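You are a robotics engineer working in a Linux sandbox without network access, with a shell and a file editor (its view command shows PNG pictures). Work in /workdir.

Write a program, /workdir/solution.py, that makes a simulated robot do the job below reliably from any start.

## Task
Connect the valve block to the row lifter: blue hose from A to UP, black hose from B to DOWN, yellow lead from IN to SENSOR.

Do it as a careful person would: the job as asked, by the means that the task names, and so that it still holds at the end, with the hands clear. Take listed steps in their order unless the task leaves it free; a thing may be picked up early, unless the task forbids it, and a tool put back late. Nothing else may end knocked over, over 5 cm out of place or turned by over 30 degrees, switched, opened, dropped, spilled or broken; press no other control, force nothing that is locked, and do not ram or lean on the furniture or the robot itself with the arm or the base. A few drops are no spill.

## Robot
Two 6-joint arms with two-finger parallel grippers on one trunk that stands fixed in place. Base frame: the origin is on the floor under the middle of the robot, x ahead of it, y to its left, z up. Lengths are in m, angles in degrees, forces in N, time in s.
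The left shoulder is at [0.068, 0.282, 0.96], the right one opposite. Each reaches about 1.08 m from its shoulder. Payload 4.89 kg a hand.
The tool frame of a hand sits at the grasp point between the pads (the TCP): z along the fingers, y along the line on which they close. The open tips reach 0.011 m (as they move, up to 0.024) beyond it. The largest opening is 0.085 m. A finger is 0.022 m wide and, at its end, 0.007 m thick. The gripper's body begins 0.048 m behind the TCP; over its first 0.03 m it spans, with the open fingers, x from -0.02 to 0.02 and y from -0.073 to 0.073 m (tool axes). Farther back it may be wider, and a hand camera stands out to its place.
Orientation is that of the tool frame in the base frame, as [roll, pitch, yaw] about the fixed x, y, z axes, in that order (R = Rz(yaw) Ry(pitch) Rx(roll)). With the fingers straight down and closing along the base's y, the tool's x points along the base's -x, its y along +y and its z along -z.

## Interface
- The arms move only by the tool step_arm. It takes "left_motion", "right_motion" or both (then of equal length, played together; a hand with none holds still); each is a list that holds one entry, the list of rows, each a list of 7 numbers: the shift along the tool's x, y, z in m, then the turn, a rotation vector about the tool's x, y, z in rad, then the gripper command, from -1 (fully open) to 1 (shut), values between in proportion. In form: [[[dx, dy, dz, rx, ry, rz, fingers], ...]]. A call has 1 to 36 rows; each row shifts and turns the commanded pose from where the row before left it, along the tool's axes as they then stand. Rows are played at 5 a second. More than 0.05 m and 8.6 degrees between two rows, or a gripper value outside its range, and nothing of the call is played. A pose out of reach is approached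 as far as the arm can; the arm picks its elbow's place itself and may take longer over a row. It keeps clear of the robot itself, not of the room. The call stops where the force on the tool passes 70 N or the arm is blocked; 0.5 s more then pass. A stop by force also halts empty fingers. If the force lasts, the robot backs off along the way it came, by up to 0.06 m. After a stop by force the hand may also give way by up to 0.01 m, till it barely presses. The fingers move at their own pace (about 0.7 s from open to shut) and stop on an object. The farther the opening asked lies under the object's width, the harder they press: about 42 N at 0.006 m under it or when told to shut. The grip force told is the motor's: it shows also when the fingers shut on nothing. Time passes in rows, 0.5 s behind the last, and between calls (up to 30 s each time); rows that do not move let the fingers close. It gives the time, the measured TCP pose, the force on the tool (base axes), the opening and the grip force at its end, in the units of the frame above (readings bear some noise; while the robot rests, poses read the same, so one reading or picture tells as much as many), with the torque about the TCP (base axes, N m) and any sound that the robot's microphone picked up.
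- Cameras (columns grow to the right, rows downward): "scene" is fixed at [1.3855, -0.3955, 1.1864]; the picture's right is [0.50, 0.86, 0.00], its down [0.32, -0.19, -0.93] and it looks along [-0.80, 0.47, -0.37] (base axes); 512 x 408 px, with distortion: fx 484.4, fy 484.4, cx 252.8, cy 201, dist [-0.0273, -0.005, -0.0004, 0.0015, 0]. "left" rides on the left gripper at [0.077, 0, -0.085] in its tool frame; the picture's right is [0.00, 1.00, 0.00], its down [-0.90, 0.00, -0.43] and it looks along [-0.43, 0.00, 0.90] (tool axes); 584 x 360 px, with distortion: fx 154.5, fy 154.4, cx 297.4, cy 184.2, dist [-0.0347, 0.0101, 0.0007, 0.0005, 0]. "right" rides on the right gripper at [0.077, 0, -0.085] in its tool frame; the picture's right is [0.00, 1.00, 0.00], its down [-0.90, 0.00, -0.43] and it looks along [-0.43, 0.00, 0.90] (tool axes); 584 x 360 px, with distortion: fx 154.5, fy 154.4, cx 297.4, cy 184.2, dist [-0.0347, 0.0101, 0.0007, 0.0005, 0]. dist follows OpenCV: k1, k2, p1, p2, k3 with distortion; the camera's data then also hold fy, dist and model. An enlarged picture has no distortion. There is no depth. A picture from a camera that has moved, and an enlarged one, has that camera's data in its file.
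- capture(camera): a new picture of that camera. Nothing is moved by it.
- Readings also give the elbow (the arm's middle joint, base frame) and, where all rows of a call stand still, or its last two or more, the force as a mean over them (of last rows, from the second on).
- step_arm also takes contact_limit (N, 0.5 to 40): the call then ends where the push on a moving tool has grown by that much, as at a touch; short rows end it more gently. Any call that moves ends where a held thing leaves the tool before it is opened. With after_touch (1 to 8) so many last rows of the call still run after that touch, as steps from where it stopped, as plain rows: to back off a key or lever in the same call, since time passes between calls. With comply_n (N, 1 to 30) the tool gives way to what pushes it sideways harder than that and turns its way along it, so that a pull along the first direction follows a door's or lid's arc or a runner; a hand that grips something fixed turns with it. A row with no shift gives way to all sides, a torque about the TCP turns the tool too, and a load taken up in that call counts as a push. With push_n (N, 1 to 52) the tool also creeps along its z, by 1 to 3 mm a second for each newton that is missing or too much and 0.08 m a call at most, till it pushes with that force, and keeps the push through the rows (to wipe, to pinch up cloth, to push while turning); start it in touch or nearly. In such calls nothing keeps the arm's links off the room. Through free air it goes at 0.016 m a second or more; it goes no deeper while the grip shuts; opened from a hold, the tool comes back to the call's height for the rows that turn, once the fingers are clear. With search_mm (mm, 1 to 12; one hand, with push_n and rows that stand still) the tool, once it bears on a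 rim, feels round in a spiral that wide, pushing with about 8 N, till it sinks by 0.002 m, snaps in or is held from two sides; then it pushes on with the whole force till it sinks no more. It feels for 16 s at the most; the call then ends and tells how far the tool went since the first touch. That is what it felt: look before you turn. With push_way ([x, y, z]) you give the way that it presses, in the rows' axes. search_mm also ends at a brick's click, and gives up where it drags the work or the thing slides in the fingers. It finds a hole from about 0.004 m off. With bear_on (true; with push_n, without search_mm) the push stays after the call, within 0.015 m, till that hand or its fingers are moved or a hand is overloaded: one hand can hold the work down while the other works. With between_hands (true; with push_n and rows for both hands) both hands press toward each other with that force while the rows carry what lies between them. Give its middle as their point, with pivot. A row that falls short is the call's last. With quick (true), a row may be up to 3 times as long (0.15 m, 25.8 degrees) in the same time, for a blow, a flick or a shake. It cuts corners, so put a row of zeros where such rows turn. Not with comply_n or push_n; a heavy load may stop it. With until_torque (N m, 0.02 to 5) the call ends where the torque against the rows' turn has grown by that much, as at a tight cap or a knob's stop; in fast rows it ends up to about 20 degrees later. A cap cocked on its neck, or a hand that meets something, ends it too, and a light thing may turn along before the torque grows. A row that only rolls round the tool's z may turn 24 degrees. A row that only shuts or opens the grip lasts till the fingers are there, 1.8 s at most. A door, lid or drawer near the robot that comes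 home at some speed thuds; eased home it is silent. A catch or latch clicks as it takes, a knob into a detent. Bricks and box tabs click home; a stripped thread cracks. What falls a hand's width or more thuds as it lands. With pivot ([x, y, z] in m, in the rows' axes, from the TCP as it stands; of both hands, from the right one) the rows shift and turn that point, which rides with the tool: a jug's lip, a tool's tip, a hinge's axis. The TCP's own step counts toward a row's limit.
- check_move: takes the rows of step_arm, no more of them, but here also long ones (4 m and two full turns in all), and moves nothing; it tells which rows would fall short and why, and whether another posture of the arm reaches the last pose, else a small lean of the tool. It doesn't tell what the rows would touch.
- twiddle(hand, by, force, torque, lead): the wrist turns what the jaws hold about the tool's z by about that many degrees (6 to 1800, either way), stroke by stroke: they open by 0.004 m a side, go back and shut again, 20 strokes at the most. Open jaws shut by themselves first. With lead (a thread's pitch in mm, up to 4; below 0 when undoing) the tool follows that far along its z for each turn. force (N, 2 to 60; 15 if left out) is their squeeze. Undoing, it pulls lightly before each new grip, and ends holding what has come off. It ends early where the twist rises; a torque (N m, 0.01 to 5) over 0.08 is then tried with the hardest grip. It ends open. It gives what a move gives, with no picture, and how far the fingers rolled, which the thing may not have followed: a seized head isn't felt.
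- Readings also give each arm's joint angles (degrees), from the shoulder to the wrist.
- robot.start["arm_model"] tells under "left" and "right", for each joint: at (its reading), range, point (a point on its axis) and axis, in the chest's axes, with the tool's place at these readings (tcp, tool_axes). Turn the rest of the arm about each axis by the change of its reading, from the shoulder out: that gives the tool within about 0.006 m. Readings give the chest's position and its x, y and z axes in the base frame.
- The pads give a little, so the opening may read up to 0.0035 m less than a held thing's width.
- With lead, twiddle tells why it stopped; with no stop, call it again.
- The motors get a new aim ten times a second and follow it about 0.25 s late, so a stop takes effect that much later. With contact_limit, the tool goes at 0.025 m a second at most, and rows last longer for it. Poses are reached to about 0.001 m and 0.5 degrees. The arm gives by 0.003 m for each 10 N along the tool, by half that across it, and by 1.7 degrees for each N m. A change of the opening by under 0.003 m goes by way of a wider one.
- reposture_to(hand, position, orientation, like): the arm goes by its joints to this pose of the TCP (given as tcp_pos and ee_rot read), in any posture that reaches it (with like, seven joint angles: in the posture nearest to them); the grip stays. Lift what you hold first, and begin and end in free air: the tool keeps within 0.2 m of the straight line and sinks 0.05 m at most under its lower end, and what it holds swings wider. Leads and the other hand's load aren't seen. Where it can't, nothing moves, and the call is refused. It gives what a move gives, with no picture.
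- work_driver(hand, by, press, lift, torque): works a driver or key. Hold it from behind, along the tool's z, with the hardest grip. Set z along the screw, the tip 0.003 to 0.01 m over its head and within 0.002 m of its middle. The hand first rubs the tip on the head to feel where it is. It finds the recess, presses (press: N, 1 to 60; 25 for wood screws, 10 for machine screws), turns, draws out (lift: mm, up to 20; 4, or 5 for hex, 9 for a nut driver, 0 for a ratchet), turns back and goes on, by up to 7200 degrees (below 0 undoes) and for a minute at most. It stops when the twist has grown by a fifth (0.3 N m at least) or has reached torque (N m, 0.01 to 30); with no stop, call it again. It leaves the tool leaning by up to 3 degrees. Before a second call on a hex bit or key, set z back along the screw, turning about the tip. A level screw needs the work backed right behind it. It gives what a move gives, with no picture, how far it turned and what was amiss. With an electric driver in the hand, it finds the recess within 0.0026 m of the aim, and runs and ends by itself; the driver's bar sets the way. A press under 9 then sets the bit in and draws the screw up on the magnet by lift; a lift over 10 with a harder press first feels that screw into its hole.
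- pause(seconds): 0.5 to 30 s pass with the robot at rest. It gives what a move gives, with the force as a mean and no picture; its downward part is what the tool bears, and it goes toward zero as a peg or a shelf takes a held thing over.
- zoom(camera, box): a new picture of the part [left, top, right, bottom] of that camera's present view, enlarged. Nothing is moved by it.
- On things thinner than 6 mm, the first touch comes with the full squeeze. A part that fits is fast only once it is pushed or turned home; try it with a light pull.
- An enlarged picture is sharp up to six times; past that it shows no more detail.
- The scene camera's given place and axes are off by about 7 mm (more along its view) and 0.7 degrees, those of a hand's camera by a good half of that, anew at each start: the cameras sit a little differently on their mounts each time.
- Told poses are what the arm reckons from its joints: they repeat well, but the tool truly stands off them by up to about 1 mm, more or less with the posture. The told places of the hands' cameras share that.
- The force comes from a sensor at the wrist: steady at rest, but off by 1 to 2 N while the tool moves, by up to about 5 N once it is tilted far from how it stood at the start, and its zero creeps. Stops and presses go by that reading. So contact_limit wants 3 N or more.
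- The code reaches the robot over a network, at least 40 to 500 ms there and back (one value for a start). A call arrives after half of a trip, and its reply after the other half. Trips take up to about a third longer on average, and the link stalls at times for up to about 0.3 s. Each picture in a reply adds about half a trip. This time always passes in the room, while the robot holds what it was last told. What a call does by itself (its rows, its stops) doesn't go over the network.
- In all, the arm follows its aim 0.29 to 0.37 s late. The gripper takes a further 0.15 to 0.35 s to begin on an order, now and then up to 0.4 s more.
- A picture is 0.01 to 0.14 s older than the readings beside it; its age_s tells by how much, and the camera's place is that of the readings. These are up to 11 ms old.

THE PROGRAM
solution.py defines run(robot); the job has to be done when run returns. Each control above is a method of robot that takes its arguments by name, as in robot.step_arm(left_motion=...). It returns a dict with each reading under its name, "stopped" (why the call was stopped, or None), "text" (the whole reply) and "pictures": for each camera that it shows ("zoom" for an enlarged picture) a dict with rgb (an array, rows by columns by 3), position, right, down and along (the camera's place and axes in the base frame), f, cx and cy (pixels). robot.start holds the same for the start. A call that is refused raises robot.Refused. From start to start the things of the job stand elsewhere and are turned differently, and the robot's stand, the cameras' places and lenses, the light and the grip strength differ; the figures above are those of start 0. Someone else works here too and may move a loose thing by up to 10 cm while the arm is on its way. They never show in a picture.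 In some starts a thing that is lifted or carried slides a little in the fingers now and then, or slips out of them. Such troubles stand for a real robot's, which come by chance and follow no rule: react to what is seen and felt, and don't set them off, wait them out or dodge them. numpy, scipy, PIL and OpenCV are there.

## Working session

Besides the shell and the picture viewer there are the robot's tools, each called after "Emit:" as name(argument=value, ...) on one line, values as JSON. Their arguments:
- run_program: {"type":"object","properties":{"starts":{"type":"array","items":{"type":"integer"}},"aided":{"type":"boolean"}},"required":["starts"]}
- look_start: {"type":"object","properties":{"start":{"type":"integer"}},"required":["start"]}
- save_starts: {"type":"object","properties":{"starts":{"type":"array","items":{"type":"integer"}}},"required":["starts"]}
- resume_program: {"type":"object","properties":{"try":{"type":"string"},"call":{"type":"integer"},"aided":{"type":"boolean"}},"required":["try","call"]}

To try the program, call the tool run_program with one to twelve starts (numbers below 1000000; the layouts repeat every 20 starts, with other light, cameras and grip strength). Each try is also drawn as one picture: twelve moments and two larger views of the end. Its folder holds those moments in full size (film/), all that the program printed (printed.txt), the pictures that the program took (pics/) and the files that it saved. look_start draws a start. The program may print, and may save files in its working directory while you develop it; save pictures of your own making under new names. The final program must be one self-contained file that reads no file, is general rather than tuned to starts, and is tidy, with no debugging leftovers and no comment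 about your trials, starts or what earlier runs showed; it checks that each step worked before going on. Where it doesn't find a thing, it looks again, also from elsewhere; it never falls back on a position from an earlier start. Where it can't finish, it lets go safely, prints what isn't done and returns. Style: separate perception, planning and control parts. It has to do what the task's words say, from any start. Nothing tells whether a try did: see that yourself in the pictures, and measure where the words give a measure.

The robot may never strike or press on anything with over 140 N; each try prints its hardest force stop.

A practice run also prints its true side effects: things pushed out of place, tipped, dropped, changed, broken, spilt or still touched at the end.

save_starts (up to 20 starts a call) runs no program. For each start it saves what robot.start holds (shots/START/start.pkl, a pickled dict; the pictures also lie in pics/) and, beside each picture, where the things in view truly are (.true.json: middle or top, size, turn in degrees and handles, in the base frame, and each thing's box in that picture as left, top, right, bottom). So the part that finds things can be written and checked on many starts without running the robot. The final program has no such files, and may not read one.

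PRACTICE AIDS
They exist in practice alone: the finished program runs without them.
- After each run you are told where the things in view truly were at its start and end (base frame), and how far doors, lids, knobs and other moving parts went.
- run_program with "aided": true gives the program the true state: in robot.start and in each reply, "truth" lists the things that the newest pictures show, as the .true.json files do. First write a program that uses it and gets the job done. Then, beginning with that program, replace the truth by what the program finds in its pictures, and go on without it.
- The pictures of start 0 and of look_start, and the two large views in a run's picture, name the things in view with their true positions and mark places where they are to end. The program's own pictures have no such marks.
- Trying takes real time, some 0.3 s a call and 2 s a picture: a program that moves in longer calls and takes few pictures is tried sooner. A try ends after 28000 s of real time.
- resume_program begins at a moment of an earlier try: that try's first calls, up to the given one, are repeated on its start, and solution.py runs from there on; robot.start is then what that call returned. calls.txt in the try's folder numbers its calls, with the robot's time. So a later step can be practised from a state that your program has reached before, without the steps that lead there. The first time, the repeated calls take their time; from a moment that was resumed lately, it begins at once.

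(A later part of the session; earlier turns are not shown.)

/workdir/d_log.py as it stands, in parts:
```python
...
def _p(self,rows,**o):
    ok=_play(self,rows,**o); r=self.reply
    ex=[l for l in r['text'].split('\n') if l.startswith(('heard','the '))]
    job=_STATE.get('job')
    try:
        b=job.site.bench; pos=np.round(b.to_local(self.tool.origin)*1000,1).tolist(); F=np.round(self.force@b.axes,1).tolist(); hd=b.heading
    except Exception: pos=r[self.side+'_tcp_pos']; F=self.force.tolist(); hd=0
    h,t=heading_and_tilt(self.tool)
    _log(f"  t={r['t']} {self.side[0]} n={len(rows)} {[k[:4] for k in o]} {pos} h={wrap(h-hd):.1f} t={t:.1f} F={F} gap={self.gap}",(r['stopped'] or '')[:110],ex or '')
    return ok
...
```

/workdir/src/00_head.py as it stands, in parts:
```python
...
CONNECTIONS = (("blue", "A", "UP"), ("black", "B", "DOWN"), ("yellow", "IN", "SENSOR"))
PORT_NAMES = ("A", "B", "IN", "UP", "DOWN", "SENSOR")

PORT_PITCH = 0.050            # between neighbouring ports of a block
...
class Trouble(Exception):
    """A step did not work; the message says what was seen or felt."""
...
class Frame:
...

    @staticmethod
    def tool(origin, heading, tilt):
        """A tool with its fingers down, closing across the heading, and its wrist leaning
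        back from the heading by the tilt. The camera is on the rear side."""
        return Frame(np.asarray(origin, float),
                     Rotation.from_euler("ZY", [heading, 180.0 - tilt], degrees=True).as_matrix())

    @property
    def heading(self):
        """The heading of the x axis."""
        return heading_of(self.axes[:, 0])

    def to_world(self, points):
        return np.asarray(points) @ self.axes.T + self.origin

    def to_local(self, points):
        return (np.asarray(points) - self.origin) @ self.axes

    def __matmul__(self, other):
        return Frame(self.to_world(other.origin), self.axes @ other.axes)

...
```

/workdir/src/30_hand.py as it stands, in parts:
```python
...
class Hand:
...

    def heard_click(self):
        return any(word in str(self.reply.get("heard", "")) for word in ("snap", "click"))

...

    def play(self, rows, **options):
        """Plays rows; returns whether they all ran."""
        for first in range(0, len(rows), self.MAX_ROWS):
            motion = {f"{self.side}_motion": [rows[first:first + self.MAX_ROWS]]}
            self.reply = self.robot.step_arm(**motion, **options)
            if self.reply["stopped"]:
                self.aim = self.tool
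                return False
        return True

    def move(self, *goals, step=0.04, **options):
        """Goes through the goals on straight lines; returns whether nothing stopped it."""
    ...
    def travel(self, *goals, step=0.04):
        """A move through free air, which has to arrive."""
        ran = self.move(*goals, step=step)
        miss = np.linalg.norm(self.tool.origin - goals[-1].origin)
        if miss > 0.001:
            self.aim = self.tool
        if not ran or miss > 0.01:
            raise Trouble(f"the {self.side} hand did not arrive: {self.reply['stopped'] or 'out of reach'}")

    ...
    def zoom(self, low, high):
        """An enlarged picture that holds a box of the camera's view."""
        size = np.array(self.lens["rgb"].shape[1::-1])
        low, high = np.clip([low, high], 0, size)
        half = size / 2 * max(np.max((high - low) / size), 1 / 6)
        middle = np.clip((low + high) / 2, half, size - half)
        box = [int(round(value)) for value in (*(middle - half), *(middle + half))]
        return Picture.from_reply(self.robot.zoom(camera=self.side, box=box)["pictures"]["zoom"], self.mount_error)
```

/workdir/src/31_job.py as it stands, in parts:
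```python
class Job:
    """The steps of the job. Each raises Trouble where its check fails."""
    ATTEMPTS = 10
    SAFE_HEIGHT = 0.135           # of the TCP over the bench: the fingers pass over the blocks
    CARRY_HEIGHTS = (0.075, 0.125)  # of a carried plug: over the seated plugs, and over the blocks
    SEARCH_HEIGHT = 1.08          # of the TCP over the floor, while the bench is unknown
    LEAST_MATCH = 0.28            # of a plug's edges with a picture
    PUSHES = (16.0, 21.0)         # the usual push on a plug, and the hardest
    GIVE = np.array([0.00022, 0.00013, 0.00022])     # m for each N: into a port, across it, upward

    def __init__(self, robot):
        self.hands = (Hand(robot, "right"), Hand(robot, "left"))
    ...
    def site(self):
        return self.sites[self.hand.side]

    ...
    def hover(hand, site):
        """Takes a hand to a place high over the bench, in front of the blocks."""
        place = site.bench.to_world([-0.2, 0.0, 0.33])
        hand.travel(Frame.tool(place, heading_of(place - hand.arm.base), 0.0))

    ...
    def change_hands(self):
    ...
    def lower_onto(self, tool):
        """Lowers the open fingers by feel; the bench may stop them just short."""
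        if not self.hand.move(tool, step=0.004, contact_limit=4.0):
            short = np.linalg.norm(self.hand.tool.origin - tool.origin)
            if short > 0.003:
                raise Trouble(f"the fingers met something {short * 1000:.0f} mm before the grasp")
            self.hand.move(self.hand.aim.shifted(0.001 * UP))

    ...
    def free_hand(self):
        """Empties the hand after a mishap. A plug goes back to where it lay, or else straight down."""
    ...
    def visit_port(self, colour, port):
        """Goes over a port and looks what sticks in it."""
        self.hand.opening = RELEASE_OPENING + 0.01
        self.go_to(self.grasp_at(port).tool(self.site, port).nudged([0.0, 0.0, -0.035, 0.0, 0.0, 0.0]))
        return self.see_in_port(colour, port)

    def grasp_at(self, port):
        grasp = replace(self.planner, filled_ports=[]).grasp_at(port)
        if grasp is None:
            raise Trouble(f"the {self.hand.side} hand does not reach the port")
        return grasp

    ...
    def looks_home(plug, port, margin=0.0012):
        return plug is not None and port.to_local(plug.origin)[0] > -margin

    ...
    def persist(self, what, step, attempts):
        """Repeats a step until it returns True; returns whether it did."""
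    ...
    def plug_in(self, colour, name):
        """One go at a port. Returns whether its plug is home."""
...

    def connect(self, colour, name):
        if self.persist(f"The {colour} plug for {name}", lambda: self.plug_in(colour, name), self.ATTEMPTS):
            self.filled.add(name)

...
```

View /workdir/runs/011_start6/film.png

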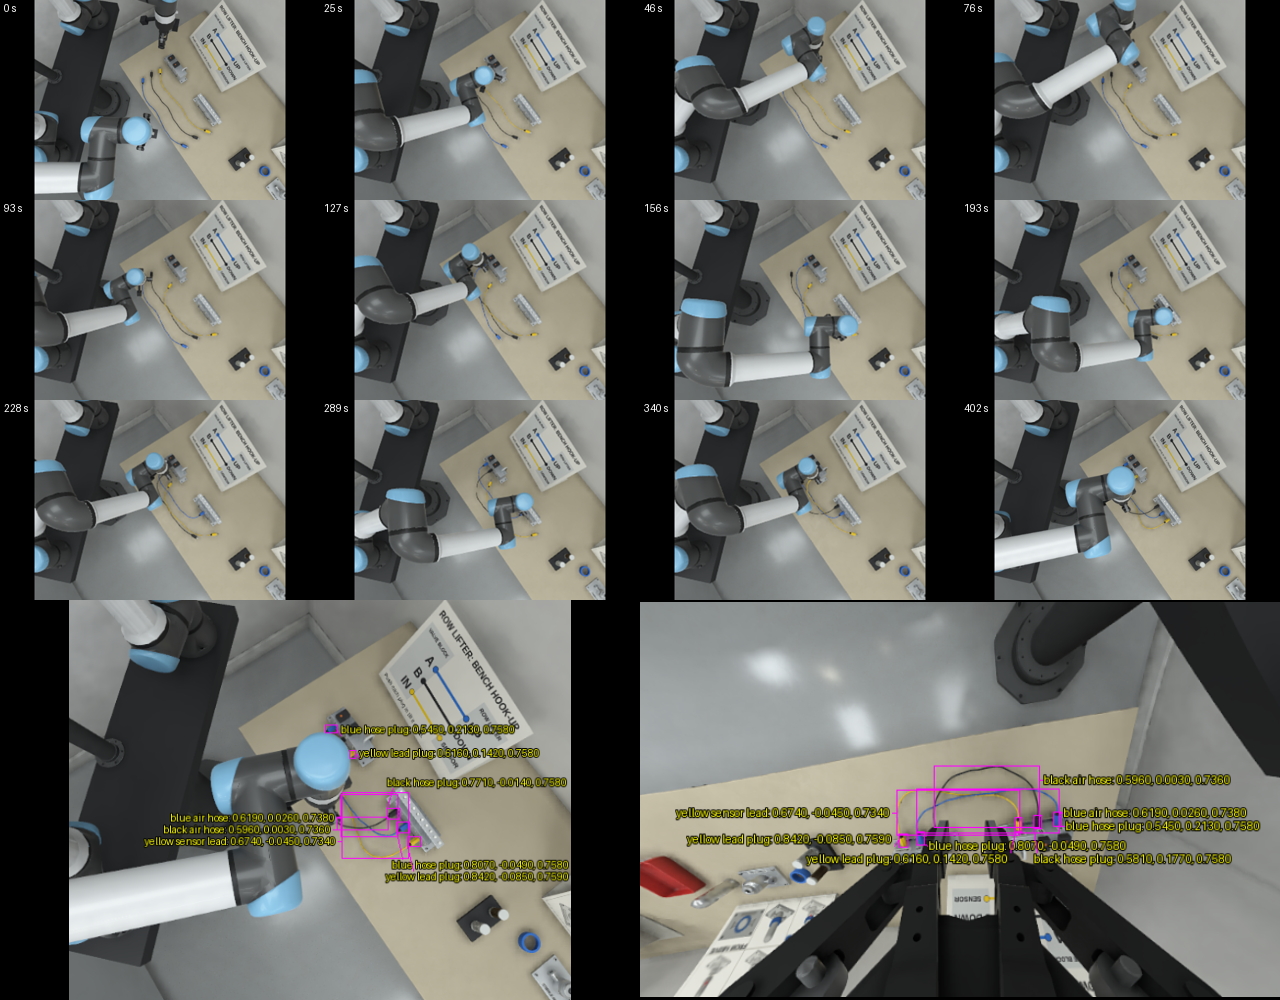

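```bash
cd /workdir; tail -1 runs/011_start6/log.txt; tail -1 runs/011_start4/log.txt; grep -n -A400 MAKE_ROOM runs/011_start6/log.txt | cut -c1-170 | head -130
```

```text
real 735 from 13:07:21 cpu 33
real 855 from 13:07:21 cpu 37
13:MAKE_ROOM []
14-  t=33.0 r n=3 [] [-47.8, 157.3, 134.3] h=-0.0 t=0.1 F=[-0.1, -0.1, -1.1] gap=0.0852  
15-  t=35.0 r n=6 [] [-13.1, 250.9, 255.3] h=-0.0 t=0.1 F=[0.4, 0.2, -0.2] gap=0.0852  
16-  t=37.7 r n=9 [] [-12.5, 0.6, 255.3] h=-0.0 t=0.1 F=[0.0, -0.1, 0.8] gap=0.0852  
17-  t=40.4 r n=9 [] [-13.1, -249.5, 255.3] h=-0.0 t=0.1 F=[0.4, 0.1, 0.0] gap=0.0852  
18-   find yellow pic 9 ['B(-54,213,7.5 h55)']
19-   find yellow pic 10 ['B(-51,214,7.5 h55)', 'B(-33,-278,7.5 h-55)']
20-   find yellow pic 11 ['B(-34,-277,7.5 h-55)']
21-   plan is_hemmed_in True 0.0s
22-   plan place_near B(-56,95,7.5 h25) 1.0s
23-  t=45.6 r n=14 [] [14.9, 203.6, 140.5] h=-0.0 t=0.1 F=[-0.6, 0.5, -0.1] gap=0.0852  
24-   find yellow pic 12 ['B(-53,213,7.5 h55)']
25-   fit inspect yellow pic12 m=0.66 B(-54,214,7.3 h58) | vs guess [0.3, 1.1, -0.2] [-0.3, -0.7, 3.0]
26-   plan grasp Grasp(tilt=15.0, twist=0.0, set_back=0.0, play=0.008, tips=0.0015) 0.2s
27-PICK_UP ['yellow']
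28-  t=50.0 r n=13 [] [-64.6, 195.7, 55.3] h=58.3 t=14.8 F=[0.6, -0.1, 0.8] gap=0.0331  
29-   fit pick_up yellow pic13 m=0.61 B(-54,214,7.1 h58) | vs guess [-0.2, -0.0, -0.2] [0.4, 0.1, -0.0]
30-  t=53.3 r n=10 ['cont'] [-64.7, 195.8, 27.1] h=58.3 t=14.8 F=[-0.3, -0.9, 0.7] gap=0.0331  
31-  t=54.8 r n=1 [] [-64.8, 195.7, 27.1] h=58.3 t=14.8 F=[-0.4, -0.9, 0.8] gap=0.0173  
32-LAY_DOWN []
33-CARRY []
34-  t=66.5 r n=51 ['cont'] [-73.7, 86.2, 38.6] h=25.2 t=14.4 F=[0.5, -0.6, 0.3] gap=0.0173  
35-  t=69.0 r n=9 ['cont'] [-73.4, 86.0, 27.1] h=25.1 t=14.5 F=[0.9, -1.3, 1.6] gap=0.0173  
36-LET_GO []
37-  t=70.3 r n=1 [] [-73.5, 86.0, 25.8] h=25.1 t=14.5 F=[0.2, -0.6, 0.2] gap=0.0276  
38-  t=72.0 r n=5 [] [-79.8, 82.9, 55.5] h=25.1 t=14.5 F=[0.4, 0.1, -0.2] gap=0.0276  
39-  t=74.0 r n=6 [] [-80.3, 83.1, 135.0] h=25.1 t=14.5 F=[0.4, -0.8, -0.4] gap=0.0276  
40-  t=76.3 r n=8 [] [-12.5, 251.8, 253.9] h=0.1 t=-0.2 F=[0.5, -0.9, -0.3] gap=0.0852  
41-  t=79.0 r n=9 [] [-12.5, 0.0, 255.4] h=0.1 t=-0.2 F=[-0.1, 0.6, -0.6] gap=0.0852  
42-  t=81.7 r n=9 [] [-13.1, -250.0, 255.5] h=0.1 t=0.1 F=[-0.1, -0.1, 0.3] gap=0.0852  
43-   find yellow pic 14 ['B(-57,97,7.5 h25)']
44-   find yellow pic 15 ['B(-54,96,7.5 h25)', 'B(-7,-304,7.5 h-25)']
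45-   find yellow pic 16 ['B(-5,-306,7.5 h-25)']
46-   plan is_hemmed_in False 0.0s
47-   find black pic 14 ['B(-111,229,7.5 h55)']
48-   find black pic 15 ['B(-107,229,7.5 h55)', 'B(-108,-256,7.5 h-45)']
49-   find black pic 16 ['B(-113,-262,7.5 h-55)']
50-   plan is_hemmed_in False 0.0s
51-   find black pic 14 ['B(-111,229,7.5 h55)']
52-   find black pic 15 ['B(-107,229,7.5 h55)', 'B(-108,-256,7.5 h-45)']
53-   find black pic 16 ['B(-113,-262,7.5 h-55)']
54-   plan is_hemmed_in False 0.0s
55-PLUG_IN ['blue', 'A']
56-LOCATE ['blue']
57-  t=86.7 r n=14 [] [-12.1, 200.8, 255.6] h=0.1 t=0.1 F=[-0.1, 0.1, -0.8] gap=0.0852  
58-   find blue pic 17 ['B(-178,225,7.5 h55)']
59-  t=89.0 r n=6 [] [-107.3, 213.7, 140.6] h=0.1 t=0.1 F=[0.5, 0.5, -0.2] gap=0.0852  
60-   find blue pic 18 ['B(-179,225,7.5 h55)']
61-   fit inspect blue pic18 m=0.66 B(-178,223,6.8 h53) | vs guess [-0.5, -1.8, -0.7] [0.1, -0.3, -1.9]
62-   plan grasp Grasp(tilt=15.0, twist=0.0, set_back=0.0, play=0.008, tips=0.0015) 0.2s
63-PICK_UP ['blue']
64-  t=93.2 r n=12 [] [-190.7, 206.6, 56.8] h=53.1 t=15.1 F=[0.4, -0.6, 0.6] gap=0.0336  
65-   fit pick_up blue pic19 m=0.63 B(-178,223,7.4 h54) | vs guess [-0.5, 0.1, 0.6] [-0.2, 0.9, 0.1]
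66-  t=96.6 r n=10 ['cont'] [-190.2, 205.1, 27.4] h=53.6 t=15.0 F=[-0.4, -0.4, 0.3] gap=0.0336  
67-  t=98.1 r n=1 [] [-190.2, 205.1, 27.4] h=53.6 t=15.0 F=[-0.1, -0.2, 0.4] gap=0.0173  
68-CARRY []
69-  t=110.1 r n=53 ['cont'] [-46.6, 209.5, 55.8] h=0.1 t=15.3 F=[0.2, -0.2, -0.1] gap=0.0173  
70-INSERT ['blue']
71-SEE_HELD ['blue']
72-   fit see_held blue pic20 m=0.49 B(-24,209,35.4 h0) | vs guess [1.2, -0.4, -0.2] [-2.8, -0.1, 0.1]
73-   fit see_held blue pic20 m=0.49 B(-24,209,35.4 h0) | vs guess [1.2, -0.4, -0.2] [2.8, -0.1, 0.1]
74-   fit see_held blue pic20 m=0.50 B(-24,209,35.2 h0) | vs guess [1.4, -0.4, -0.3] [-2.6, -0.2, 0.1]
75-  -> held [-16.1, -0.4, 25.3] [-180.0, -15.6, 179.9]
76-  t=112.9 r n=3 [] [-39.1, 209.9, 55.9] h=0.1 t=15.3 F=[0.7, -0.6, -0.4] gap=0.0173  
77-PUSH_HOME []
78-  t=114.5 r n=4 [] [-35.0, 210.1, 55.9] h=0.1 t=15.3 F=[0.1, 0.1, 0.5] gap=0.0173  
79-  t=116.0 r n=4 [] [-34.5, 210.2, 55.7] h=0.1 t=14.8 F=[-11.5, -0.6, 1.8] gap=0.0173  
80-  t=117.3 r n=3 [] [-34.5, 210.2, 55.8] h=0.1 t=14.6 F=[-11.2, -0.6, 0.3] gap=0.0173  
81-  t=118.6 r n=3 [] [-34.6, 210.6, 56.0] h=0.1 t=14.4 F=[-15.6, -0.9, 1.3] gap=0.0173  
82-  t=119.9 r n=3 [] [-34.5, 210.5, 56.0] h=0.1 t=14.3 F=[-17.8, -0.5, 2.0] gap=0.0173  
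83-  t=121.4 r n=4 [] [-32.8, 210.2, 57.8] h=0.2 t=15.2 F=[-0.3, -0.1, -0.8] gap=0.0173  
84-  -> push_home (np.float64(-0.011766281510237103), False)
85-  t=123.4 r n=6 [] [-48.0, 210.4, 58.0] h=-0.4 t=15.7 F=[-0.1, 0.4, -0.2] gap=0.0173  
86-SEE_HELD ['blue']
87-   fit see_held blue pic21 m=0.51 B(-26,210,37.8 h-0) | vs guess [-0.0, -0.5, 0.1] [-2.6, -0.0, -0.0]
88-   fit see_held blue pic21 m=0.51 B(-26,210,37.8 h-0) | vs guess [-0.0, -0.5, 0.0] [2.9, -0.0, -0.0]
89-   fit see_held blue pic21 m=0.51 B(-26,210,37.8 h-0) | vs guess [-0.0, -0.5, 0.1] [-2.7, -0.0, -0.0]
90-  -> held [-16.1, -0.5, 25.3] [-179.9, -15.5, -180.0]
91-  t=126.5 r n=4 [] [-38.8, 210.4, 57.6] h=0.1 t=15.7 F=[0.1, -1.1, 0.0] gap=0.0173  
92-  t=138.3 r n=3 ['push', 'sear', 'push'] [-23.0, 210.4, 58.9] h=-1.5 t=12.8 F=[0.1, -1.5, 0.1] gap=0.0173 stopped in row 3 (right hand): it sank and bears again, or is
93-PUSH_HOME []
94-  t=139.9 r n=4 [] [-22.0, 211.4, 58.9] h=-1.4 t=12.5 F=[-9.1, 0.4, 1.3] gap=0.0173  ['heard: snap']
95-  t=141.2 r n=3 [] [-21.4, 211.3, 59.0] h=-1.4 t=12.4 F=[-13.1, -0.9, 1.6] gap=0.0173  
96-  t=142.5 r n=3 [] [-21.4, 211.3, 59.0] h=-1.4 t=12.4 F=[-13.1, -1.0, 1.5] gap=0.0173  
97-  t=144.0 r n=4 [] [-21.5, 211.4, 58.9] h=-1.4 t=12.5 F=[-6.9, -0.6, -1.6] gap=0.0173  
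98-  -> push_home (np.float64(0.000653096967784858), True)
99-  -> insert True
100-LET_GO []
101-  t=145.8 r n=1 [] [-21.5, 211.4, 58.9] h=-1.4 t=12.6 F=[1.1, -0.2, -0.5] gap=0.0276  
102-  t=147.3 r n=4 [] [-26.9, 211.1, 89.2] h=-1.4 t=12.6 F=[0.1, -0.1, -0.9] gap=0.0276  
103-SEE_IN_PORT ['blue']
104-   fit see_in_port blue pic22 m=0.59 B(-1,211,37.8 h-1) | vs guess [3.3, 0.5, -0.2] [0.3, 1.5, -0.9]
105-   fit see_in_port blue pic22 m=0.59 B(-1,211,37.8 h-1) | vs guess [3.4, 0.3, -0.5] [-29.7, 0.8, -1.5]
106-  -> depth [ 0.4  0.5 -0.3]
107-  -> plug_in True
108-PLUG_IN ['blue', 'UP']
109-LOCATE ['blue']
110-  t=149.9 r n=4 [] [-26.9, 211.0, 135.1] h=-1.4 t=12.6 F=[1.0, 0.1, -0.3] gap=0.0276  
111-  t=153.2 r n=13 [] [-12.8, -199.5, 254.0] h=-0.1 t=0.1 F=[-0.2, 0.8, 0.0] gap=0.0852  
112-   find blue pic 23 ['B(-202,-201,7.5 h-85)']
113-  t=155.7 r n=7 [] [-125.5, -186.3, 141.5] h=0.4 t=-0.2 F=[0.3, 0.0, 0.3] gap=0.0852  
114-   find blue pic 24 ['B(-202,-202,7.5 h-85)']
115-   fit inspect blue pic24 m=0.63 B(-200,-202,7.2 h-83) | vs guess [0.2, 1.7, -0.3] [0.0, -0.9, 1.4]
116-   plan grasp Grasp(tilt=15.0, twist=0.0, set_back=0.0, play=0.008, tips=0.0015) 0.2s
117-PICK_UP ['blue']
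118-  t=160.9 r n=17 [] [-202.4, -182.8, 55.9] h=-83.4 t=15.4 F=[0.2, 0.4, -0.7] gap=0.0336  
119-   fit pick_up blue pic25 m=0.66 B(-200,-203,7.5 h-83) | vs guess [0.8, -0.1, 0.3] [-0.0, 0.9, 0.1]
120-  t=164.3 r n=10 ['cont'] [-202.2, -182.2, 27.5] h=-83.4 t=15.0 F=[-0.0, 0.4, 0.5] gap=0.0336  
121-  t=165.9 r n=1 [] [-202.2, -182.2, 27.5] h=-83.4 t=15.0 F=[-0.3, 0.3, 0.3] gap=0.0173  
122-CARRY []
123-  t=178.5 r n=56 ['cont'] [-44.7, -159.0, 56.4] h=-0.2 t=14.8 F=[0.6, -0.6, -0.4] gap=0.0173  
124-INSERT ['blue']
125-SEE_HELD ['blue']
126-   fit see_held blue pic26 m=0.45 B(-24,-159,35.7 h-1) | vs guess [-0.3, -0.6, -0.5] [-2.9, 0.2, -0.4]
127-   fit see_held blue pic26 m=0.45 B(-24,-159,35.7 h-1) | vs guess [-0.3, -0.5, -0.5] [2.5, 0.3, -0.3]
128-   fit see_held blue pic26 m=0.45 B(-24,-159,35.7 h-1) | vs guess [-0.3, -0.6, -0.5] [-3.0, 0.2, -0.4]
129-  -> held [-14.6, -0.6, 25.2] [179.7, -15.3, -179.6]
130-  t=181.6 r n=4 [] [-35.4, -158.5, 56.7] h=0.4 t=15.2 F=[-0.3, 0.1, -0.6] gap=0.0173  
131-PUSH_HOME []
132-  t=183.1 r n=4 [] [-31.9, -159.1, 56.7] h=0.4 t=15.5 F=[0.1, 0.0, 0.4] gap=0.0173  
133-  t=184.6 r n=4 [] [-29.1, -159.8, 57.4] h=0.2 t=15.6 F=[-2.5, -2.8, 0.9] gap=0.0173  
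134-  t=186.1 r n=4 [] [-25.9, -159.4, 57.7] h=0.3 t=15.4 F=[-2.7, -1.7, 1.2] gap=0.0173  
135-  t=187.6 r n=4 [] [-24.0, -159.4, 57.9] h=0.2 t=15.1 F=[-8.1, -1.4, 1.7] gap=0.0173  
136-  t=189.0 r n=3 [] [-23.0, -159.6, 58.2] h=0.3 t=15.0 F=[-10.5, -0.6, 1.8] gap=0.0173  
137-  t=190.3 r n=3 [] [-22.8, -159.6, 58.3] h=0.2 t=14.8 F=[-10.7, -0.4, 0.6] gap=0.0173  
138-  t=191.6 r n=3 [] [-20.6, -159.9, 58.0] h=0.2 t=14.8 F=[-8.7, -1.3, -0.3] gap=0.0173  
139-  t=192.9 r n=3 [] [-19.1, -159.7, 58.1] h=0.2 t=14.8 F=[-8.8, -0.6, 0.4] gap=0.0173  ['heard: snap']
140-  t=194.2 r n=3 [] [-18.5, -159.8, 58.2] h=0.3 t=14.7 F=[-12.9, -0.1, -0.2] gap=0.0173  
141-  t=195.6 r n=3 [] [-18.5, -159.8, 58.2] h=0.3 t=14.6 F=[-14.6, 0.6, 0.1] gap=0.0173  
142-  t=197.1 r n=4 [] [-18.5, -159.7, 58.1] h=0.3 t=14.8 F=[-6.6, -1.0, -2.7] gap=0.0173  
```

```bash
cd /workdir && cat > sm.py <<'EOF'
import sys,re
for run in sys.argv[1:]:
    print('==',run)
    out=[]
    for l in open(f'runs/{run}/log.txt'):
        l=l.rstrip()
        if l.startswith('PLUG_IN'): out.append('\n'+l[8:].replace("'",""))
        elif l.startswith('!!'): out.append('!!'+l[3:60])
        elif l.startswith(('PULL_FREE','CHANGE_HANDS','LAY_DOWN','PUSH_AGAIN','VISIT','CHECK_ALL')): out.append(l.split()[0])
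        elif '-> push_home' in l:
            m=re.search(r'\(np.float64\((.*?)\), (\w+)',l); out.append(f'push({float(m[1])*1000:.1f},{m[2][0]})' if m else l)
        elif '-> depth' in l: out.append('d'+l[11:].replace('  ',' '))
        elif 'plan grasp' in l:
            m=re.findall(r'=(-?[\d.]+)',l); out.append('g'+(','.join(m) if m!=['15.0','0.0','0.0','0.008','0.0015'] else '') if m else 'gNone')
        elif 'stopped' in l: out.append('STOP@'+l.split()[0][2:])
        elif l.startswith('real'): out.append('\n'+l)
    print(' '.join(out))
EOF
python3 sm.py 011_start6 011_start4; grep -n -B22 -A8 '^!! pick_up\|^!! carry\|^!! see_held' runs/011_start4/log.txt | cut -c1-170 | head -60; grep -A45 "PLUG_IN \['yellow', 'SENSOR" runs/011_start6/log.txt | cut -c1-150 | tail -32
```

```text
== 011_start6
g LAY_DOWN 
[blue, A] g push(-11.8,F) STOP@138.3 push(0.7,T) d[ 0.4 0.5 -0.3] 
[blue, UP] g push(1.1,T) d[ 1.2 0.1 -0.6] 
[black, B] g push(1.3,T) d[ 0.8 0.2 -0.7] 
[black, DOWN] g8.0,0.0,0.0,0.008,0.0045 push(0.4,T) d[ 0.5 0.2 -0.6] 
[yellow, IN] g push(1.6,T) d[ 1.  0.2 -0.5] 
[yellow, SENSOR] g22.0,24.0,0.005,0.008,0.0015 push(2.3,T) d[ 0.3 0.2 -0.2] 
real 735 from 13:07:21 cpu 33
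== 011_start4
g8.0,0.0,0.0,0.008,0.0015 LAY_DOWN STOP@86.5 
[blue, A] g8.0,0.0,0.0,0.008,0.0045 STOP@123.3 !!carry the fingers stand 0.0 mm apart, which is not a plug !!plug_in the fingers stand 0.0 mm apart, which is not a pl 
[blue, A] g15.0,0.0,0.0,0.008,0.0045 push(1.5,T) d[ 0.7 0.4 -1. ] 
[blue, UP] g push(1.4,T) d[ 0.6 0.2 -0.3] 
[black, B] g push(1.4,T) d[ 1.8 0.2 -1.2] 
[black, DOWN] g push(1.6,T) d[ 0.7 0.1 -0.4] 
[yellow, IN] g push(2.9,T) d[ 0.3 0.2 -0.3] 
[yellow, SENSOR] gNone gNone PULL_FREE STOP@418.8 
[yellow, SENSOR] g push(0.5,T) d[ 0.4 0.1 -0.8] 
real 855 from 13:07:21 cpu 37
48-   find black pic 15 ['B(-135,-154,7.5 h-55)']
49-   find black pic 16 ['B(-135,-156,7.5 h-55)']
50-   plan is_hemmed_in False 0.0s
51-   find black pic 14 ['B(-115,334,7.5 h55)', 'B(-181,400,7.5 h5)']
52-   find black pic 15 ['B(-135,-154,7.5 h-55)']
53-   find black pic 16 ['B(-135,-156,7.5 h-55)']
54-   plan is_hemmed_in False 0.0s
55-PLUG_IN ['blue', 'A']
56-LOCATE ['blue']
57-  t=106.2 r n=14 [] [-13.5, 200.8, 255.3] h=0.0 t=0.1 F=[-0.1, -0.3, 0.2] gap=0.0853  
58-   find blue pic 17 ['B(-186,221,7.5 h55)']
59-  t=108.9 r n=6 [] [-116.9, 210.1, 140.4] h=0.0 t=0.1 F=[0.6, 0.3, 0.7] gap=0.0853  
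60-   find blue pic 18 ['B(-187,221,7.5 h55)']
61-   fit inspect blue pic18 m=0.68 B(-186,219,7.1 h55) | vs guess [-0.3, -1.5, -0.4] [-0.1, -2.0, -0.1]
62-   plan grasp Grasp(tilt=8.0, twist=0.0, set_back=0.0, play=0.008, tips=0.0045) 0.1s
63-PICK_UP ['blue']
64-  t=113.3 r n=12 [] [-196.7, 204.9, 58.3] h=55.3 t=8.1 F=[0.2, -0.1, 0.2] gap=0.0328  
65-   fit pick_up blue pic19 m=0.62 B(-186,219,7.7 h55) | vs guess [-0.8, -0.1, 0.6] [-0.2, 2.1, -0.1]
66-  t=117.0 r n=10 ['cont'] [-197.3, 203.9, 30.1] h=55.3 t=8.1 F=[0.3, -0.1, 0.4] gap=0.0328  
67-  t=118.8 r n=1 [] [-197.3, 203.8, 31.2] h=54.8 t=8.1 F=[-0.1, 0.4, 2.4] gap=0.0173  
68-CARRY []
69-  t=123.3 r n=55 ['cont'] [-180.9, 204.5, 97.6] h=49.6 t=8.0 F=[0.4, 0.0, -0.1] gap=0.0 stopped in row 19 (right hand): the held thing left the tool; the commanded pos
70:!! carry the fingers stand 0.0 mm apart, which is not a plug's width
71-!! plug_in the fingers stand 0.0 mm apart, which is not a plug's width
72-FREE_HAND []
73-  t=124.8 r n=1 [] [-181.1, 204.4, 97.6] h=49.7 t=8.0 F=[0.5, 0.2, -0.6] gap=0.0281  
74-  t=126.5 r n=4 [] [-181.6, 204.4, 135.2] h=49.7 t=8.0 F=[-0.1, -0.0, -0.6] gap=0.0281  
75-PLUG_IN ['blue', 'A']
76-LOCATE ['blue']
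77-  t=129.4 r n=10 [] [-13.7, 201.0, 256.4] h=0.0 t=-0.0 F=[-0.3, 0.1, -0.1] gap=0.0853  
78-   find blue pic 20 ['B(-163,212,7.5 h45)']
CARRY []
  t=375.7 r n=62 ['cont'] [-52.3, -209.7, 63.2] h=0.3 t=21.6 F=[-0.3, -0.9, -0.6] gap=0.0161  
INSERT ['yellow']
SEE_HELD ['yellow']
   fit see_held yellow pic46 m=0.31 B(-22,-211,38.5 h-2) | vs guess [2.0, -1.0, 0.8] [3.3, -3.3, -1.2]
   fit see_held yellow pic46 m=0.31 B(-24,-211,37.5 h-2) | vs guess [0.0, -1.0, -1.1] [-17.2, 3.9, -0.8]
   fit see_held yellow pic46 m=0.33 B(-17,-210,33.2 h0) | vs guess [7.1, -2.2, -4.4] [-3.3, 0.3, -0.3]
  -> held [-19.0, -1.2, 33.9] [-156.0, -19.1, -177.5]
  t=378.7 r n=4 [] [-45.1, -209.5, 63.9] h=2.5 t=19.0 F=[-0.4, -0.2, 0.0] gap=0.0161  
PUSH_HOME []
  t=380.2 r n=4 [] [-41.1, -209.8, 64.2] h=2.5 t=19.0 F=[-0.1, -1.0, -0.1] gap=0.0161  
  t=381.8 r n=4 [] [-37.4, -209.9, 64.0] h=2.5 t=19.0 F=[-0.1, -0.6, -0.7] gap=0.0161  
  t=383.3 r n=4 [] [-34.3, -209.4, 63.4] h=2.6 t=18.9 F=[-2.3, 1.0, 1.2] gap=0.0156  
  t=384.8 r n=4 [] [-32.0, -209.4, 63.4] h=2.6 t=18.9 F=[-3.6, 1.2, 0.3] gap=0.0156  
  t=386.3 r n=4 [] [-30.0, -209.5, 63.5] h=2.5 t=18.6 F=[-8.1, 1.8, 0.7] gap=0.0156  
  t=387.6 r n=3 [] [-29.3, -209.3, 63.6] h=2.5 t=18.5 F=[-10.3, 0.6, 1.3] gap=0.0156  
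  t=389.0 r n=3 [] [-28.7, -209.4, 63.7] h=2.6 t=18.3 F=[-12.5, 1.5, 0.8] gap=0.0156  
  t=390.3 r n=3 [] [-27.2, -209.2, 63.8] h=2.4 t=18.3 F=[-10.5, 0.6, -0.7] gap=0.0156  
  t=391.6 r n=3 [] [-25.6, -209.1, 63.6] h=2.4 t=18.3 F=[-10.7, 0.7, -1.0] gap=0.0156  ['heard: snap']
  t=393.1 r n=4 [] [-25.6, -209.0, 63.5] h=2.5 t=18.6 F=[-4.9, -1.0, -2.3] gap=0.0156  
  -> push_home (np.float64(0.002255221872163575), True)
  -> insert True
LET_GO []
  t=395.1 r n=1 [] [-25.6, -209.2, 63.6] h=2.5 t=18.6 F=[-0.5, -1.3, -0.1] gap=0.0281  
  t=396.8 r n=5 [] [-33.7, -209.8, 92.5] h=2.5 t=18.6 F=[-0.5, -0.5, -0.1] gap=0.0281  
SEE_IN_PORT ['yellow']
   fit see_in_port yellow pic47 m=0.60 B(1,-210,37.8 h-0) | vs guess [3.3, 0.2, -0.2] [20.0, 2.4, -0.1]
   fit see_in_port yellow pic47 m=0.60 B(1,-210,37.8 h-0) | vs guess [3.3, 0.1, -0.2] [-10.1, 2.0, -1.3]
  -> depth [ 0.3  0.2 -0.2]
  -> plug_in True
FREE_HAND []
  t=399.4 r n=4 [] [-34.3, -209.4, 134.6] h=2.5 t=18.6 F=[-0.1, -0.6, -0.4] gap=0.0281  
```

```bash
cd /workdir && python3 - <<'EOF'
import re
def sub(path,a,b):
    s=open(path).read(); assert s.count(a)==1,(path,a,s.count(a)); open(path,'w').write(s.replace(a,b))
H='src/30_hand.py'; J='src/31_job.py'
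sub(H,'''    def play(self, rows, **options):
        """Plays rows; returns whether they all ran."""
        for first in range(0, len(rows), self.MAX_ROWS):
            motion = {f"{self.side}_motion": [rows[first:first + self.MAX_ROWS]]}
            self.reply = self.robot.step_arm(**motion, **options)
''','''    def ask(self, control, **arguments):
        try:
            return control(**arguments)
        except self.robot.Refused as refusal:
            raise Trouble(f"the robot refused a call: {refusal}") from refusal

    def play(self, rows, **options):
        """Plays rows; returns whether they all ran."""
        for first in range(0, len(rows), self.MAX_ROWS):
            motion = {f"{self.side}_motion": [rows[first:first + self.MAX_ROWS]]}
            self.reply = self.ask(self.robot.step_arm, **motion, **options)
''')
sub(H,'''        """A move through free air, which has to arrive."""
        ran = self.move(*goals, step=step)
        miss = np.linalg.norm(self.tool.origin - goals[-1].origin)
        if miss > 0.001:
            self.aim = self.tool
        if not ran or miss > 0.01:
''','''        """A move through free air, which has to arrive. Small errors add up over the rows;
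        a second, short move takes them out."""
        ran = self.move(*goals, step=step)
        if ran and 0.0007 < self.distance_to(goals[-1]) < 0.01:
            self.aim = self.tool
            ran = self.move(goals[-1], step=step)
        if not ran or self.distance_to(goals[-1]) > 0.01:
            self.aim = self.tool
''')
sub(H,'''    def heard_click(self):''','''    def distance_to(self, tool):
        return float(np.linalg.norm(self.tool.origin - tool.origin))

    def heard_click(self):''')
sub(H,'''self.robot.zoom(camera=self.side, box=box)["pictures"]''','''self.ask(self.robot.zoom, camera=self.side, box=box)["pictures"]''')
sub(J,'''short = np.linalg.norm(self.hand.tool.origin - tool.origin)''','''short = self.hand.distance_to(tool)''')
s=open(J).read()
i=s.index('    def connect(self, colour, name):')
s=s[:i]+'''    def check_all(self):
        """Looks at the seated plugs once more, since a later lead may have tugged one out."""
        for colour, name in reversed(PLUGS):
            if name in self.filled:
                if not self.planner.grasp_at(self.site.ports[name]):
                    self.change_hands()
                port = self.site.ports[name]
                if not self.looks_home(self.visit_port(colour, port), port, 0.002):
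                    print(f"The {colour} plug is no longer home in {name}")
                    self.filled.remove(name)

    def connect_all(self):
        for _ in range(self.ROUNDS):
            for colour, name in self.missing:
                if self.persist(f"The {colour} plug for {name}", lambda: self.plug_in(colour, name), self.ATTEMPTS):
                    self.filled.add(name)
            self.check_all()
            if not self.missing:
                return

    def withdraw(self):
        if self.sites:
            self.free_hand()
            self.hover(self.hand, self.site)


def run(robot):
    job = Job(robot)
    for steps in ((job.survey, job.make_room, job.connect_all), (job.withdraw,)):
        try:
            for step in steps:
                step()
        except Trouble as trouble:
            print(f"Stopped: {trouble}")
    missing = ", ".join(f"{colour} to {name}" for colour, name in job.missing)
    print(f"Not done: {missing}" if missing else "All six plugs are home.")
'''
open(J,'w').write(s)
sub(J,'''    ATTEMPTS = 10
''','''    ATTEMPTS = 8                  # at one plug in a round
    ROUNDS = 3                    # of plugging in what is missing and checking it all
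''')
sub(J,'''    @property
    def planner(self):''','''    @property
    def missing(self):
        return [(colour, name) for colour, name in PLUGS if name not in self.filled]

    @property
    def planner(self):''')
sub('src/00_head.py','''PORT_NAMES = ("A", "B", "IN", "UP", "DOWN", "SENSOR")
''','''PLUGS = tuple((colour, name) for colour, *names in CONNECTIONS for name in names)
PORT_NAMES = tuple(name for _, name in PLUGS)
''')
sub('d_log.py',"(r['stopped'] or '')[:110]","f'miss={self.distance_to(self.aim)*1000:.1f}',(r['stopped'] or '')[:170]")
EOF
./build.sh d_log.py
```

```text
(no output)
```

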